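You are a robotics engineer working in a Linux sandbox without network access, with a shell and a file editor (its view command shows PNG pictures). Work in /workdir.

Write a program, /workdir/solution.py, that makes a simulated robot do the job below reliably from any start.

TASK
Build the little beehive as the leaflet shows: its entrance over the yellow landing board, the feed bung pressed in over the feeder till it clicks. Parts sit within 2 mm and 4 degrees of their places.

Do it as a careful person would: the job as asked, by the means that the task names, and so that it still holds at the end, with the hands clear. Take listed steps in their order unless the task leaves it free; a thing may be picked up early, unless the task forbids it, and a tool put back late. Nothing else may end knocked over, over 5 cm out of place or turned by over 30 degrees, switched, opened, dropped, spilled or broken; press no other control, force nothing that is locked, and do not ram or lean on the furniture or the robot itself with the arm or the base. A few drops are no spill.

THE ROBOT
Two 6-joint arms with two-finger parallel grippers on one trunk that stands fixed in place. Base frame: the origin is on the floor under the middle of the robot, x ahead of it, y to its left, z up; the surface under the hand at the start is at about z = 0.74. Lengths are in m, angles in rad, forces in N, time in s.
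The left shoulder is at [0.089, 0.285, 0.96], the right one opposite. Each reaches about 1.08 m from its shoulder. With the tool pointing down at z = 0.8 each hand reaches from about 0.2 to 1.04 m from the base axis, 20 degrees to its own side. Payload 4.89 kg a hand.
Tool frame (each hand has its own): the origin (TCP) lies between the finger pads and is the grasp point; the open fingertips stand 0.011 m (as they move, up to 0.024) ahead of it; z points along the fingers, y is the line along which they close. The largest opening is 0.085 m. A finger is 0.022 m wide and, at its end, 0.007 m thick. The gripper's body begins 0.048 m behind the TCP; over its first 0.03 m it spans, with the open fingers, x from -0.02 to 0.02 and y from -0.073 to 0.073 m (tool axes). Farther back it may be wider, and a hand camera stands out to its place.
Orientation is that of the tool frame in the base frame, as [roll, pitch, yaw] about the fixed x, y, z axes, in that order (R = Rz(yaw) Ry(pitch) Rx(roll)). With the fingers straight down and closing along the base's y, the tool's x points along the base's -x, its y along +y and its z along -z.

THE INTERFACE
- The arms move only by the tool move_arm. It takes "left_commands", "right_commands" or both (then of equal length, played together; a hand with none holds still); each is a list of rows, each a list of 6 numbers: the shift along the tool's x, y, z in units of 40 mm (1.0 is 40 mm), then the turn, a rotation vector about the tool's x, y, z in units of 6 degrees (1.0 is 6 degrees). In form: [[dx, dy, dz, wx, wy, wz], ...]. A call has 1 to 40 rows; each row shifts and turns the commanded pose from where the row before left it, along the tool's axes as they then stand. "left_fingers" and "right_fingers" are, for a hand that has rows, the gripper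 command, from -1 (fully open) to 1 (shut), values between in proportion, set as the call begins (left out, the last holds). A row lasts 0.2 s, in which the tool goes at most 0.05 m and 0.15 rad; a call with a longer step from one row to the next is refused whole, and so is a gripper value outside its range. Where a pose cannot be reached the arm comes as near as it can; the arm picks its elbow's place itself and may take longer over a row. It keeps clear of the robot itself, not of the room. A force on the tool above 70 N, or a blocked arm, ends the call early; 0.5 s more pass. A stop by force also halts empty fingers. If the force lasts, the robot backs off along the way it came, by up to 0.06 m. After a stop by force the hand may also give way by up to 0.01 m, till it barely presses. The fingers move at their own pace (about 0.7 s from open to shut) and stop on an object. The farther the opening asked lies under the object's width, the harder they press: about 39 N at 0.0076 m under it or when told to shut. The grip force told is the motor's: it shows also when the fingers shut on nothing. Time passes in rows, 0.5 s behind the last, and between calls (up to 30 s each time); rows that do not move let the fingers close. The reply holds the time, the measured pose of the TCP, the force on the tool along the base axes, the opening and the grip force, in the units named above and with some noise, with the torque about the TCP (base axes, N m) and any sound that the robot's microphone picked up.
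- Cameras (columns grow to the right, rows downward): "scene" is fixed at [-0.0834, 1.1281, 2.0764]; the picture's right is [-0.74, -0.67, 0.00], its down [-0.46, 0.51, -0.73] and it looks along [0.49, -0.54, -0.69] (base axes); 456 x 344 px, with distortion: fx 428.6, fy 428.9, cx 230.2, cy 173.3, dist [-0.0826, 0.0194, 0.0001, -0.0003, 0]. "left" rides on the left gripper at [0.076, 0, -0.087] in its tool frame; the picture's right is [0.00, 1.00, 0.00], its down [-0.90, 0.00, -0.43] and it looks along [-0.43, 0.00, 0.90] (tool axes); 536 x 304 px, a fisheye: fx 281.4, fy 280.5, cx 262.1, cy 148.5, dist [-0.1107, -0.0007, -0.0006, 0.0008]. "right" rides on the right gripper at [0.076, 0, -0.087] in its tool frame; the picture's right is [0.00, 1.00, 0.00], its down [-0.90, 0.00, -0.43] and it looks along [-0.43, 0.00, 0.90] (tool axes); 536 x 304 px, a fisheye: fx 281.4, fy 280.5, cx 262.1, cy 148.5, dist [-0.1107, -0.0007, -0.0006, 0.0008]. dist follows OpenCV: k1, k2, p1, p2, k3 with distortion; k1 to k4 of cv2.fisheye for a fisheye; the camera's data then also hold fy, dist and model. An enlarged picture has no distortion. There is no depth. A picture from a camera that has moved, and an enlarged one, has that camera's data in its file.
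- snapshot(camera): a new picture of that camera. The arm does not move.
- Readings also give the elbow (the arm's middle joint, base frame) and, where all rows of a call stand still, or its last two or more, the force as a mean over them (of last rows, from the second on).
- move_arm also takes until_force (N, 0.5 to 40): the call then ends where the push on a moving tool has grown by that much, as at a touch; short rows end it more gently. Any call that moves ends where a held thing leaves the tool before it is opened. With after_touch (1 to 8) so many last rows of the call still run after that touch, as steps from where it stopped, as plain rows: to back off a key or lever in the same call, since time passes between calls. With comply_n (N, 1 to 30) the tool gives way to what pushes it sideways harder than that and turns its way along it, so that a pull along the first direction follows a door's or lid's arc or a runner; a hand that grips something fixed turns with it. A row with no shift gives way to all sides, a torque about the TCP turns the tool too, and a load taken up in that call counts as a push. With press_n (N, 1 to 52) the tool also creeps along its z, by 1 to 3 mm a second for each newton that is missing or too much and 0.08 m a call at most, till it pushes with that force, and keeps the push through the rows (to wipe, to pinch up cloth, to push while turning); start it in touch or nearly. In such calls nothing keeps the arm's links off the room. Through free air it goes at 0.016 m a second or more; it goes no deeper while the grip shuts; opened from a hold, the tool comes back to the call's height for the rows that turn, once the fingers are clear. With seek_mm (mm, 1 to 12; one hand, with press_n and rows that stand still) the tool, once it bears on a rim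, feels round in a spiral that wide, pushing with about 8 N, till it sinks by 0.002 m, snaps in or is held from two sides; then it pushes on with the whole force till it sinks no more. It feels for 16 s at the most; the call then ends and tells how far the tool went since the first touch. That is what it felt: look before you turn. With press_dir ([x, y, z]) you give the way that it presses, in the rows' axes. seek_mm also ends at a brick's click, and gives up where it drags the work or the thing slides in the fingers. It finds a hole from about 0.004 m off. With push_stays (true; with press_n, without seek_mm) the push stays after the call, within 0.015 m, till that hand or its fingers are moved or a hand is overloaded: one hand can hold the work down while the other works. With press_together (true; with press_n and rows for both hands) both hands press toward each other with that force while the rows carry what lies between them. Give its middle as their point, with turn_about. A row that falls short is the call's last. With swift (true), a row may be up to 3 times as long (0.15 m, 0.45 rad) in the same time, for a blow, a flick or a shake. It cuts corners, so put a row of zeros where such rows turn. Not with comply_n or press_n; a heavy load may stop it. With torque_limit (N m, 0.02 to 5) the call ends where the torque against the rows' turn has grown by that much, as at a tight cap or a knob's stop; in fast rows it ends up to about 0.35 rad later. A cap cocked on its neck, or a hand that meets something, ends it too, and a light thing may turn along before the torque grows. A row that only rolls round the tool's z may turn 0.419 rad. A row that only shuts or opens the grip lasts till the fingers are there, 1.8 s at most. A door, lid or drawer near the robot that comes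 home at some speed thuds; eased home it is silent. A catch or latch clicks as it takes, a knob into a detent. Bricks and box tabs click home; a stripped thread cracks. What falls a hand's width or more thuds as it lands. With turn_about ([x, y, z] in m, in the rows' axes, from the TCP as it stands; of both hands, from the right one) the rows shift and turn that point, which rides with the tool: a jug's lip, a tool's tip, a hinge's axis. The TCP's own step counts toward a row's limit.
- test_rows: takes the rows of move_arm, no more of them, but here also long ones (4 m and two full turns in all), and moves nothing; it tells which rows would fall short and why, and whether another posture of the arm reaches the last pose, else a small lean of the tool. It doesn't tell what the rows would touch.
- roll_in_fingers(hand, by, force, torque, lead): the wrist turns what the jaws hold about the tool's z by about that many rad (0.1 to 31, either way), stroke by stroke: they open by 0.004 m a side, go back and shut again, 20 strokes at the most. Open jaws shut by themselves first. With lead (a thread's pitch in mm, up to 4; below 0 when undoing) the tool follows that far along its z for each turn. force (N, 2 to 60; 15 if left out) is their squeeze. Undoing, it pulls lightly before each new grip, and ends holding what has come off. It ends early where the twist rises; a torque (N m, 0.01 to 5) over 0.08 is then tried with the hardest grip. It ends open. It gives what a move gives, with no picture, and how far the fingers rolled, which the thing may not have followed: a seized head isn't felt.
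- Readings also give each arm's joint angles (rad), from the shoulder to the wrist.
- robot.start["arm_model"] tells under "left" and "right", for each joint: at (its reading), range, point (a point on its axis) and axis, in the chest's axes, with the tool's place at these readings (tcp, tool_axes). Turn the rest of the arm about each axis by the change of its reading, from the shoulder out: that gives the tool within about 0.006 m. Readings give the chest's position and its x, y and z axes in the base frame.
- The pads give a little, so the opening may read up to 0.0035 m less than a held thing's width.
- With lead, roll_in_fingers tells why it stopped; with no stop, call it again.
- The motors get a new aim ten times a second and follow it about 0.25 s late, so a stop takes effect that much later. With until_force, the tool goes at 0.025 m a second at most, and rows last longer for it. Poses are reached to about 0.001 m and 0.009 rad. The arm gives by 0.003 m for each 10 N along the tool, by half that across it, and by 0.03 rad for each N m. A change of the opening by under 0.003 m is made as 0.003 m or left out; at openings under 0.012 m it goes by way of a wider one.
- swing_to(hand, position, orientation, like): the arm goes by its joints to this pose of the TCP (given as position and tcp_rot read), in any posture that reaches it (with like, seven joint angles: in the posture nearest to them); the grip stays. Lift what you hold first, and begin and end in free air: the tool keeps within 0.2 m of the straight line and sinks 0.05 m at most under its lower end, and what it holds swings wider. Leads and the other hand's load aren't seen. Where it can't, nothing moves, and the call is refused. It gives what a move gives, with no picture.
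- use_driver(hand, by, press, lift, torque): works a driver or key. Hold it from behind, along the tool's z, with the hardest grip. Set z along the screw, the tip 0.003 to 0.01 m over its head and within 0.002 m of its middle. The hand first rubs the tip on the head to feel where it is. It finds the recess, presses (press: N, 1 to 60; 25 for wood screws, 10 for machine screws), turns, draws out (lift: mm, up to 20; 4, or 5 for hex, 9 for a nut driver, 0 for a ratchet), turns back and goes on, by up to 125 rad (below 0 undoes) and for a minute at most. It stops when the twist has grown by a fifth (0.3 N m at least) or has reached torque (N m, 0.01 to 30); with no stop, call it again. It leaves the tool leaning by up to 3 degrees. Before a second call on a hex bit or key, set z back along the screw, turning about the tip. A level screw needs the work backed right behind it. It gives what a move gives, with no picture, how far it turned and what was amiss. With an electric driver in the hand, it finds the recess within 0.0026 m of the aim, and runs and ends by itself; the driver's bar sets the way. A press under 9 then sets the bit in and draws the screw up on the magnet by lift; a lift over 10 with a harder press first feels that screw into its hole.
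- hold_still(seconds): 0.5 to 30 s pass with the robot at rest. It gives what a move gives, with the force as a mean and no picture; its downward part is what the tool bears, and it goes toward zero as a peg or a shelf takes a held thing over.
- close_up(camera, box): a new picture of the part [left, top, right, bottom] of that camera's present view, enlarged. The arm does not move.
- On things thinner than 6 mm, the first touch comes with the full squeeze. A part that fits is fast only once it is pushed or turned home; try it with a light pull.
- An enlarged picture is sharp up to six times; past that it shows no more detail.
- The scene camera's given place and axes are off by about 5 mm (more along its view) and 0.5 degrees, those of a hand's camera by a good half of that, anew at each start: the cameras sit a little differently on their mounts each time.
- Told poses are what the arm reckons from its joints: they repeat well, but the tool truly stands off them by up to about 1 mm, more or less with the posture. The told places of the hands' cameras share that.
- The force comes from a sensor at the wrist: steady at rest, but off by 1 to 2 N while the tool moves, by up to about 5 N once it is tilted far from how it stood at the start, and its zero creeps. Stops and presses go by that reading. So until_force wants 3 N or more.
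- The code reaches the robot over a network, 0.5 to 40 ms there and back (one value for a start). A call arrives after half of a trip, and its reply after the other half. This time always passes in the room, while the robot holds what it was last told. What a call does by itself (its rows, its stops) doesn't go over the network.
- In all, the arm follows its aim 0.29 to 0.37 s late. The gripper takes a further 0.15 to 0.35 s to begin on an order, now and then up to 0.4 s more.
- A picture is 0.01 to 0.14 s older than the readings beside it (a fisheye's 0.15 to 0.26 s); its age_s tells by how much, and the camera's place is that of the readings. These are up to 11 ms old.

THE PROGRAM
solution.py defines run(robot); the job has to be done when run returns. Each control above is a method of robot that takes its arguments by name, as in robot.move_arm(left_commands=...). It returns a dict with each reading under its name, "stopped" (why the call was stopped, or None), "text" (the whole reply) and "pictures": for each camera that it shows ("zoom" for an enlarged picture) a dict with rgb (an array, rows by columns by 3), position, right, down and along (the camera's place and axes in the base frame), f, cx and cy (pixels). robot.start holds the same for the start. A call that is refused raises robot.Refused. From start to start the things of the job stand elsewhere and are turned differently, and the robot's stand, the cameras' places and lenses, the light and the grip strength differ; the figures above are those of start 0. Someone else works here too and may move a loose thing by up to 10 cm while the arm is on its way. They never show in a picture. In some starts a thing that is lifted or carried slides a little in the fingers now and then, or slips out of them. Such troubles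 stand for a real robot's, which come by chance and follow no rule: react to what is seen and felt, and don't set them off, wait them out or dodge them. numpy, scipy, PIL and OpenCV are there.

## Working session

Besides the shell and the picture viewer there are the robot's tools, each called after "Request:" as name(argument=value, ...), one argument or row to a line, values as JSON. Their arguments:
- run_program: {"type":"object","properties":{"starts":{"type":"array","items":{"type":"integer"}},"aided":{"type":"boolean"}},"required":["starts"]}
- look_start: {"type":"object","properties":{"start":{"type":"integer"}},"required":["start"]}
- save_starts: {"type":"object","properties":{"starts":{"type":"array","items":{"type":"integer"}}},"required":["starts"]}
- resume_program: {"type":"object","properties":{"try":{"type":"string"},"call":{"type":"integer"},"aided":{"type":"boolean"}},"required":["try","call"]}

Start 0 reads:
clock: 0.0
left_position: [0.6354, 0.4048, 1.0338]
left_tcp_rot: [-3.14, 0.0, 3.141]
left_force: [0.0, 0.0, 0.0]
left_ft_torque: [0.0, 0.0, 0.0]
left_opening: 0.0851
left_grasp_force: 0.0
left_joint angles: [-0.209, 0.192, 0.0, 1.641, 1.831, 1.569, -0.208]
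left_elbow: [0.141, 0.4299, 1.377]
right_position: [0.6577, -0.2188, 1.0326]
right_tcp_rot: [3.14, 0.0, -3.142]
right_force: [0.0, 0.0, 0.0]
right_ft_torque: [0.0, 0.0, 0.0]
right_opening: 0.0851
right_grasp_force: 0.1
right_joint angles: [0.11, 0.321, 0.0, 1.477, 1.799, 1.569, 0.11]
right_elbow: [0.193, -0.398, 1.363]
chest position: [0.0001, 0.0, 0.9602]
chest axes: [[1.0, -0.0004, 0.0], [0.0004, 1.0, 0.0], [0.0, 0.0, 1.0]]
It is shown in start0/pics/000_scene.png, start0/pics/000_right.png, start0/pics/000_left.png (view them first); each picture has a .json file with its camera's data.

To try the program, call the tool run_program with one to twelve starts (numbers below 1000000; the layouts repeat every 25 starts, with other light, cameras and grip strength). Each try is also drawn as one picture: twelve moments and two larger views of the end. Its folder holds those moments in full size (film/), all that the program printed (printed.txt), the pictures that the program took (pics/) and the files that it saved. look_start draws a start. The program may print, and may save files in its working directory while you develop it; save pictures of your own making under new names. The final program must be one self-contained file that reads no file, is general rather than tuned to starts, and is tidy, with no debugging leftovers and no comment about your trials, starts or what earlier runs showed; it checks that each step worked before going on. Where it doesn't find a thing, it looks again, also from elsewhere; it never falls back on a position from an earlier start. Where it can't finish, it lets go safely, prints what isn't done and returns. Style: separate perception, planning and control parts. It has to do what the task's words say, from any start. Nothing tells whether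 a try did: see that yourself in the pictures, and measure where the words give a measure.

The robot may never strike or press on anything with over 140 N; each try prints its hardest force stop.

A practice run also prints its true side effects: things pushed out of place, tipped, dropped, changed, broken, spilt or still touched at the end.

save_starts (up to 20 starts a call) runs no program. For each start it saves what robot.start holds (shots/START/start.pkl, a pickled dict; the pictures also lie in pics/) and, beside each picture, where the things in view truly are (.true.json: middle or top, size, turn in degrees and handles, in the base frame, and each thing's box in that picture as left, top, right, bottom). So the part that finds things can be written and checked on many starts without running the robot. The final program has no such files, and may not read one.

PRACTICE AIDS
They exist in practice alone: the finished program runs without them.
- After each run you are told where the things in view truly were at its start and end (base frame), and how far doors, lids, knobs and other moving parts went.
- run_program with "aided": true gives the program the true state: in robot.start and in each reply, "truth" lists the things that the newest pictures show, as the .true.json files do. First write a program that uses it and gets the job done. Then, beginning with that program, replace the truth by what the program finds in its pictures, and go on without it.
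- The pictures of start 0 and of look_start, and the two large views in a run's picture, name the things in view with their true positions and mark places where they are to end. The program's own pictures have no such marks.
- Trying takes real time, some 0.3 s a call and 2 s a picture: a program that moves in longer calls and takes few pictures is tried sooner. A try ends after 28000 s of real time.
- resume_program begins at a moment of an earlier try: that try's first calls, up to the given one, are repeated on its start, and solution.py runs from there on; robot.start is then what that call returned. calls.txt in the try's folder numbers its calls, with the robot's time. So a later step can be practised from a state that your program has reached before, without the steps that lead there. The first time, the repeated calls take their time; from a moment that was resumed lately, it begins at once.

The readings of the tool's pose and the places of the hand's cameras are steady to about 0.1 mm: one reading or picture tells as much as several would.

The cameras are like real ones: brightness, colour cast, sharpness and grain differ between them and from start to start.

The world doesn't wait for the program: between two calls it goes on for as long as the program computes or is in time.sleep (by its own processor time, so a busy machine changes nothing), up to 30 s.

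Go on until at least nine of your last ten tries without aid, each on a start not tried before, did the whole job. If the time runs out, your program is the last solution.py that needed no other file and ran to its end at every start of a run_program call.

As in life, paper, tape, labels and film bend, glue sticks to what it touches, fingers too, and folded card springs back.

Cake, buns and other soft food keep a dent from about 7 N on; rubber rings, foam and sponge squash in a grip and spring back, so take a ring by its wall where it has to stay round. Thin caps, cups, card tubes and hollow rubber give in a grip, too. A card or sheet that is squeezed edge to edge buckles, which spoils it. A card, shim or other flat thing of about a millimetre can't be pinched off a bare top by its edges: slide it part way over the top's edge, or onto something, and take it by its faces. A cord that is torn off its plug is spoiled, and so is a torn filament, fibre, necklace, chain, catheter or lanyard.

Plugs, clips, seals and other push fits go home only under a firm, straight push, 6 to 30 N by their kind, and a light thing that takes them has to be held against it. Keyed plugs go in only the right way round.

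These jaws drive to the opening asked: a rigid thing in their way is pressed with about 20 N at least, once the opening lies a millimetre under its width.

```bash
cd /workdir; ls -laR . | head -50; for f in start0/pics/*.json; do echo $f; cat $f; echo; done
```

```text
.:
total 16
drwxr-xr-x  4 agent agent 4096 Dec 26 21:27 .
drwxr-xr-x 22 root  root  4096 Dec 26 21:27 ..
drwxr-xr-x  2 agent agent 4096 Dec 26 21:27 pics
drwxr-xr-x  3 agent agent 4096 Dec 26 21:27 start0

./pics:
total 8
drwxr-xr-x 2 agent agent 4096 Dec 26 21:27 .
drwxr-xr-x 4 agent agent 4096 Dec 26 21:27 ..

./start0:
total 12
drwxr-xr-x 3 agent agent 4096 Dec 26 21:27 .
drwxr-xr-x 4 agent agent 4096 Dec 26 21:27 ..
drwxr-xr-x 2 agent agent 4096 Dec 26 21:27 pics

./start0/pics:
total 772
drwxr-xr-x 2 agent agent   4096 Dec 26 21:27 .
drwxr-xr-x 3 agent agent   4096 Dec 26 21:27 ..
-rw-r--r-- 1 agent agent    272 Jan  1  1970 000_left.json
-rw-r--r-- 1 agent agent 256742 Jan  1  1970 000_left.png
-rw-r--r-- 1 agent agent    275 Jan  1  1970 000_right.json
-rw-r--r-- 1 agent agent 242172 Jan  1  1970 000_right.png
-rw-r--r-- 1 agent agent    277 Jan  1  1970 000_scene.json
-rw-r--r-- 1 agent agent 264568 Jan  1  1970 000_scene.png
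start0/pics/000_left.json
{"position": [0.5588, 0.4054, 1.1209], "right": [0.0001, 1.0, -0.0023], "down": [0.9024, 0.0009, 0.431], "along": [0.431, -0.0021, -0.9024], "f": 281.4, "cx": 262.1, "cy": 148.5, "fy": 280.5, "dist": [-0.1107, -0.0007, -0.0006, 0.0008], "model": "fisheye", "age_s": 0.204}
start0/pics/000_right.json
{"position": [0.5808, -0.218, 1.1208], "right": [0.0008, 1.0, -0.0001], "down": [0.9022, -0.0008, 0.4315], "along": [0.4315, -0.0005, -0.9022], "f": 281.4, "cx": 262.1, "cy": 148.5, "fy": 280.5, "dist": [-0.1107, -0.0007, -0.0006, 0.0008], "model": "fisheye", "age_s": 0.229}
start0/pics/000_scene.json
{"position": [-0.0834, 1.1281, 2.0764], "right": [-0.7423, -0.67, 0.0], "down": [-0.4605, 0.5102, -0.7264], "along": [0.4867, -0.5393, -0.6872], "f": 428.6, "cx": 230.2, "cy": 173.3, "fy": 428.9, "dist": [-0.0826, 0.0194, 0.0001, -0.0003, 0], "model": "radial", "age_s": 0.126}
```

View /workdir/start0/pics/000_scene.png

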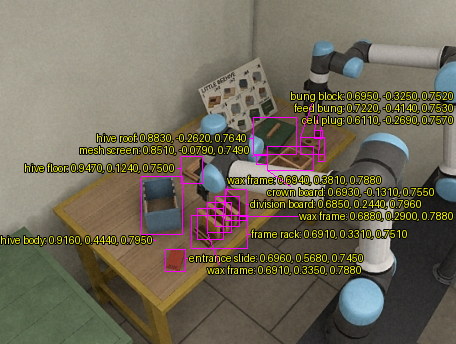

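View /workdir/start0/pics/000_right.png

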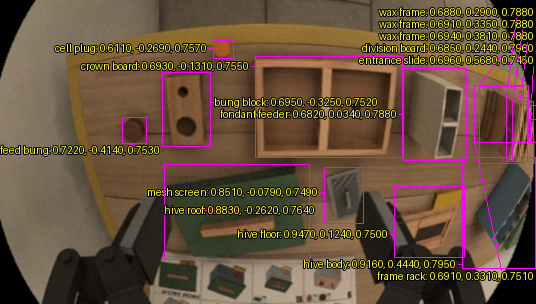

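View /workdir/start0/pics/000_left.png

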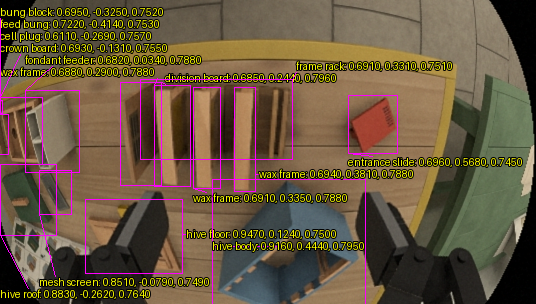

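Request:
save_starts(
  starts=[0,1,2,3,4,5,6,7,8,9,10,11,12,13,14,15,16,17,18,19],
)

```text
shots/0: start.pkl, pics/000_scene.true.json, pics/000_right.true.json, pics/000_left.true.json
shots/1: start.pkl, pics/000_scene.true.json, pics/000_right.true.json, pics/000_left.true.json
shots/2: start.pkl, pics/000_scene.true.json, pics/000_right.true.json, pics/000_left.true.json
shots/3: start.pkl, pics/000_scene.true.json, pics/000_right.true.json, pics/000_left.true.json
shots/4: start.pkl, pics/000_scene.true.json, pics/000_right.true.json, pics/000_left.true.json
shots/5: start.pkl, pics/000_scene.true.json, pics/000_right.true.json, pics/000_left.true.json
shots/6: start.pkl, pics/000_scene.true.json, pics/000_right.true.json, pics/000_left.true.json
shots/7: start.pkl, pics/000_scene.true.json, pics/000_right.true.json, pics/000_left.true.json
shots/8: start.pkl, pics/000_scene.true.json, pics/000_right.true.json, pics/000_left.true.json
shots/9: start.pkl, pics/000_scene.true.json, pics/000_right.true.json, pics/000_left.true.json
shots/10: start.pkl, pics/000_scene.true.json, pics/000_right.true.json, pics/000_left.true.json
shots/11: start.pkl, pics/000_scene.true.json, pics/000_right.true.json, pics/000_left.true.json
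shots/12: start.pkl, pics/000_scene.true.json, pics/000_right.true.json, pics/000_left.true.json
shots/13: start.pkl, pics/000_scene.true.json, pics/000_right.true.json, pics/000_left.true.json
shots/14: start.pkl, pics/000_scene.true.json, pics/000_right.true.json, pics/000_left.true.json
shots/15: start.pkl, pics/000_scene.true.json, pics/000_right.true.json, pics/000_left.true.json
shots/16: start.pkl, pics/000_scene.true.json, pics/000_right.true.json, pics/000_left.true.json
shots/17: start.pkl, pics/000_scene.true.json, pics/000_right.true.json, pics/000_left.true.json
shots/18: start.pkl, pics/000_scene.true.json, pics/000_right.true.json, pics/000_left.true.json
shots/19: start.pkl, pics/000_scene.true.json, pics/000_right.true.json, pics/000_left.true.json
```

```bash
cd /workdir; ls -R shots | head -30; cat shots/0/pics/*scene*.true.json; nproc; free -g; python3 -c "import cv2, scipy, numpy; print(cv2.__version__, scipy.__version__, numpy.__version__)"; pip list 2>/dev/null
```

```text
shots:
0
1
10
11
12
13
14
15
16
17
18
19
2
3
4
5
6
7
8
9

shots/0:
pics
start.pkl

shots/0/pics:
000_left.json
000_left.png
000_left.true.json
{"time_s": 0.0, "things": [{"name": "hive floor", "centre": [0.947, 0.124, 0.75], "size": [0.194, 0.172, 0.02], "yaw": -86.0, "tilt": 0, "foot_top_z": [0.74, 0.76], "box": [181, 156, 202, 183]}, {"name": "mesh screen", "centre": [0.851, -0.079, 0.749], "size": [0.1, 0.056, 0.018], "yaw": -163.0, "tilt": 0, "foot_top_z": [0.74, 0.758], "box": [256, 155, 267, 164]}, {"name": "hive body", "centre": [0.916, 0.444, 0.795], "size": [0.194, 0.145, 0.11], "yaw": 144.0, "tilt": 0, "foot_top_z": [0.74, 0.85], "box": [141, 176, 182, 234]}, {"name": "entrance slide", "centre": [0.696, 0.568, 0.745], "size": [0.054, 0.023, 0.074], "yaw": 27.0, "tilt":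 73, "foot_top_z": [0.723, 0.767], "box": [165, 249, 185, 271]}, {"name": "division board", "centre": [0.685, 0.244, 0.796], "size": [0.006, 0.108, 0.097], "yaw": -94.0, "tilt": 0, "foot_top_z": [0.748, 0.845], "box": [225, 189, 246, 220]}, {"name": "wax frame", "centre": [0.694, 0.381, 0.788], "size": [0.018, 0.121, 0.081], "yaw": -94.0, "tilt": 0, "foot_top_z": [0.748, 0.829], "box": [197, 208, 223, 239]}, {"name": "wax frame", "centre": [0.691, 0.335, 0.788], "size": [0.018, 0.121, 0.081], "yaw": -94.0, "tilt": 0, "foot_top_z": [0.748, 0.829], "box": [207, 202, 231, 232]}, {"name": "wax frame", "centre": [0.688, 0.29, 0.788], "size": [0.018, 0.121, 0.081], "yaw": -94.0, "tilt": 0, "foot_top_z": [0.748, 0.829], "box": [215, 196, 239, 226]}, {"name": "fondant feeder", "centre": [0.682, 0.034, 0.788], "size": [0.038, 0.104, 0.096], "yaw": 93.0, "tilt": 0, "foot_top_z": [0.74, 0.836]}, {"name": "crown board", "centre": [0.693, -0.131, 0.755], "size": [0.194, 0.134, 0.03], "yaw": -89.0, "tilt": 0, "foot_top_z": [0.74, 0.77], "box": [267, 146, 313, 170]}, {"name": "cell plug", "centre": [0.611, -0.269, 0.757], "size": [0.022, 0.022, 0.035], "yaw": -145.0, "tilt": 0, "foot_top_z": [0.74, 0.775], "box": [318, 154, 324, 161]}, {"name": "hive roof", "centre": [0.883, -0.262, 0.764], "size": [0.212, 0.152, 0.048], "yaw": -79.0, "tilt": 0, "foot_top_z": [0.74, 0.788], "box": [253, 117, 296, 154]}, {"name": "feed bung", "centre": [0.722, -0.414, 0.753], "size": [0.036, 0.036, 0.027], "yaw": -74.0, "tilt": 0, "foot_top_z": [0.74, 0.767], "box": [314, 130, 322, 138]}, {"name": "frame rack", "centre": [0.691, 0.331, 0.751], "size": [0.214, 0.1, 0.022], "yaw": -94.0, "tilt": 0, "foot_top_z": [0.74, 0.762], "box": [191, 215, 247, 248]}, {"name": "bung block", "centre": [0.695, -0.325,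 0.752], "size": [0.048, 0.1, 0.024], "yaw": -90.0, "tilt": 0, "foot_top_z": [0.74, 0.764], "box": [300, 137, 324, 154]}]}2
               total        used        free      shared  buff/cache   available
Mem:               3           0           3           0           0           3
Swap:              0           0           0
4.12.0 1.16.1 2.3.5
```

Request:
save_starts(
  starts=[20,21,22,23,24],
)

```text
shots/20: start.pkl, pics/000_scene.true.json, pics/000_right.true.json, pics/000_left.true.json
shots/21: start.pkl, pics/000_scene.true.json, pics/000_right.true.json, pics/000_left.true.json
shots/22: start.pkl, pics/000_scene.true.json, pics/000_right.true.json, pics/000_left.true.json
shots/23: start.pkl, pics/000_scene.true.json, pics/000_right.true.json, pics/000_left.true.json
shots/24: start.pkl, pics/000_scene.true.json, pics/000_right.true.json, pics/000_left.true.json
```

```bash
cd /workdir; python3 -c "
import pickle, json
s=pickle.load(open('shots/0/start.pkl','rb'))
for k,v in s.items():
    if k=='pictures':
        for c,p in v.items(): print(c,{a:(b if a!='rgb' else b.shape) for a,b in p.items()})
    else: print(k,':',v)
"
python3 - <<'E'
from PIL import Image
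ims=[Image.open(f'/workdir/shots/0/pics/000_{c}.png').convert('RGB') for c in ('scene','right','left')]
ims[0].resize((456*3,344*3),Image.LANCZOS).save('/tmp/a.png')
W=Image.new('RGB',(536*3,304*6))
for i in (1,2): W.paste(ims[i].resize((536*3,304*3),Image.LANCZOS),(0,(i-1)*304*3))
W.save('/tmp/b.png')
E
```

```text
stopped : None
text : clock: 0.0
left_position: [0.6354, 0.4048, 1.0338]
left_tcp_rot: [-3.14, 0.0, 3.141]
left_force: [0.0, 0.0, 0.0]
left_ft_torque: [0.0, 0.0, 0.0]
left_opening: 0.0851
left_grasp_force: 0.0
left_joint angles: [-0.209, 0.192, 0.0, 1.641, 1.831, 1.569, -0.208]
left_elbow: [0.141, 0.4299, 1.377]
right_position: [0.6577, -0.2188, 1.0326]
right_tcp_rot: [3.14, 0.0, -3.142]
right_force: [0.0, 0.0, 0.0]
right_ft_torque: [0.0, 0.0, 0.0]
right_opening: 0.0851
right_grasp_force: 0.1
right_joint angles: [0.11, 0.321, 0.0, 1.477, 1.799, 1.569, 0.11]
right_elbow: [0.193, -0.398, 1.363]
chest position: [0.0001, 0.0, 0.9602]
chest axes: [[1.0, -0.0004, 0.0], [0.0004, 1.0, 0.0], [0.0, 0.0, 1.0]]
clock : 0.0
left_position : [0.6354, 0.4048, 1.0338]
left_tcp_rot : [-3.14, 0.0, 3.141]
left_force : [0.0, 0.0, 0.0]
left_ft_torque : [0.0, 0.0, 0.0]
left_opening : 0.0851
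left_grasp_force : 0.0
left_joint angles : [-0.209, 0.192, 0.0, 1.641, 1.831, 1.569, -0.208]
left_elbow : [0.141, 0.4299, 1.377]
right_position : [0.6577, -0.2188, 1.0326]
right_tcp_rot : [3.14, 0.0, -3.142]
right_force : [0.0, 0.0, 0.0]
right_ft_torque : [0.0, 0.0, 0.0]
right_opening : 0.0851
right_grasp_force : 0.1
right_joint angles : [0.11, 0.321, 0.0, 1.477, 1.799, 1.569, 0.11]
right_elbow : [0.193, -0.398, 1.363]
chest position : [0.0001, 0.0, 0.9602]
chest axes : [[1.0, -0.0004, 0.0], [0.0004, 1.0, 0.0], [0.0, 0.0, 1.0]]
scene {'position': array([-0.0834,  1.1281,  2.0764]), 'right': array([-0.7423, -0.67  ,  0.    ]), 'down': array([-0.4605,  0.5102, -0.7264]), 'along': array([ 0.4867, -0.5393, -0.6872]), 'f': 428.6, 'cx': 230.2, 'cy': 173.3, 'fy': 428.9, 'dist': array([-0.0826,  0.0194,  0.0001, -0.0003,  0.    ]), 'model': 'radial', 'age_s': 0.126, 'rgb': (344, 456, 3)}
right {'position': array([ 0.5808, -0.218 ,  1.1208]), 'right': array([ 8.e-04,  1.e+00, -1.e-04]), 'down': array([ 9.022e-01, -8.000e-04,  4.315e-01]), 'along': array([ 4.315e-01, -5.000e-04, -9.022e-01]), 'f': 281.4, 'cx': 262.1, 'cy': 148.5, 'fy': 280.5, 'dist': array([-0.1107, -0.0007, -0.0006,  0.0008]), 'model': 'fisheye', 'age_s': 0.229, 'rgb': (304, 536, 3)}
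left {'position': array([0.5588, 0.4054, 1.1209]), 'right': array([ 1.0e-04,  1.0e+00, -2.3e-03]), 'down': array([9.024e-01, 9.000e-04, 4.310e-01]), 'along': array([ 0.431 , -0.0021, -0.9024]), 'f': 281.4, 'cx': 262.1, 'cy': 148.5, 'fy': 280.5, 'dist': array([-0.1107, -0.0007, -0.0006,  0.0008]), 'model': 'fisheye', 'age_s': 0.204, 'rgb': (304, 536, 3)}
arm_model : {'left': {'at': [-0.20944, 0.19181, 0.0, 1.64026, 1.8312, 1.56992, -0.20857], 'range': [[-2.96706, 2.96706], [-1.65806, 1.95477], [0.0, 0.0], [0.03491, 2.86234], [-1.15192, 4.76475], [-2.96706, 2.96706], [-3.05433, 3.05433]], 'point': [[0.06, 0.42, 0.0], [0.0887, 0.285, 0.0], [0.0887, 0.285, 0.0], [0.1407, 0.43, 0.4172], [0.5112, 0.5088, 0.3159], [0.5376, 0.3845, 0.3159], [0.6353, 0.4052, 0.2158]], 'axis': [[0.0, 0.0, -1.0], [-0.208, 0.9781, 0.0], [0.0, 0.0, 0.0], [-0.208, 0.9781, 0.0], [0.208, -0.9781, 0.0], [0.9781, 0.208, -0.0008], [0.0006, 0.0011, 1.0]], 'slides': [False, False, False, False, False, False, False], 'tcp': [0.6352, 0.4051, 0.0738], 'tool_axes': [[-1.0, -0.0009, 0.0006], [-0.0009, 1.0, -0.0011], [-0.0006, -0.0011, -1.0]]}, 'right': {'at': [0.11065, 0.32166, 0.0, 1.47707, 1.79874, 1.56992, 0.11065], 'range': [[-2.96706, 2.96706], [-1.65806, 1.95477], [0.0, 0.0], [0.03491, 2.86234], [-1.15192, 4.76475], [-2.96706, 2.96706], [-3.05433, 3.05433]], 'point': [[0.06, -0.42, 0.0], [0.0448, -0.2828, 0.0], [0.0448, -0.2828, 0.0], [0.1927, -0.3982, 0.4032], [0.5723, -0.356, 0.3147], [0.5582, -0.2298, 0.3147], [0.6576, -0.2187, 0.2147]], 'axis': [[0.0, 0.0, 1.0], [-0.1105, 0.9939, 0.0], [0.0, 0.0, 0.0], [-0.1105, 0.9939, 0.0], [0.1105, -0.9939, 0.0], [-0.9939, -0.1105, -0.0002], [0.0001, 0.0009, -1.0]], 'slides': [False, False, False, False, False, False, False], 'tcp': [0.6577, -0.2185, 0.0727], 'tool_axes':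 [[-1.0, 0.0, -0.0001], [0.0, 1.0, 0.0009], [0.0001, 0.0009, -1.0]]}}
```

View /tmp/a.png

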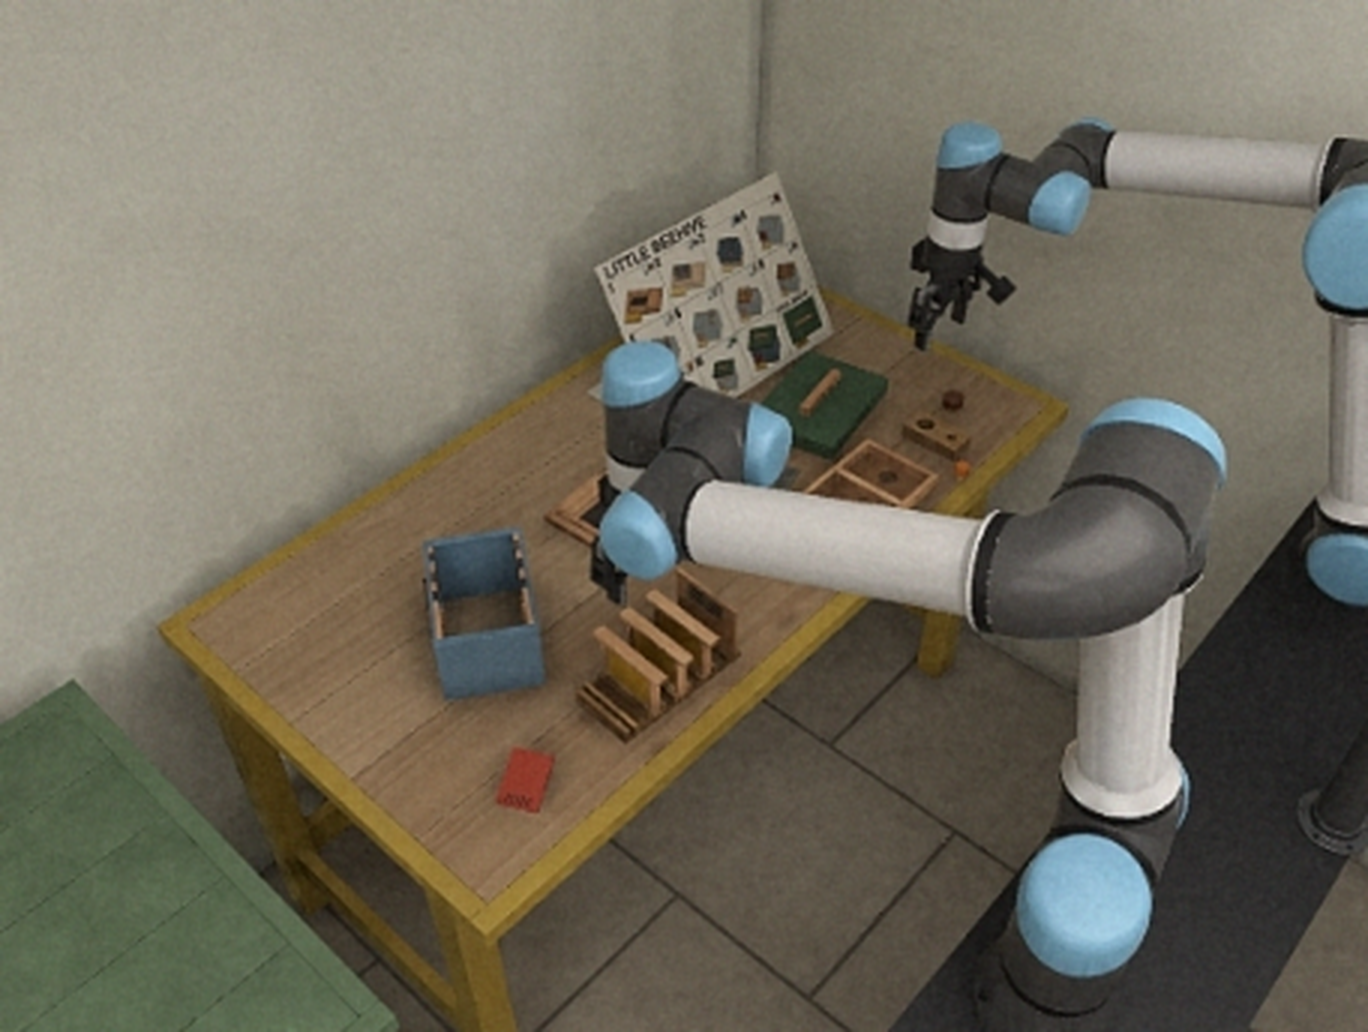

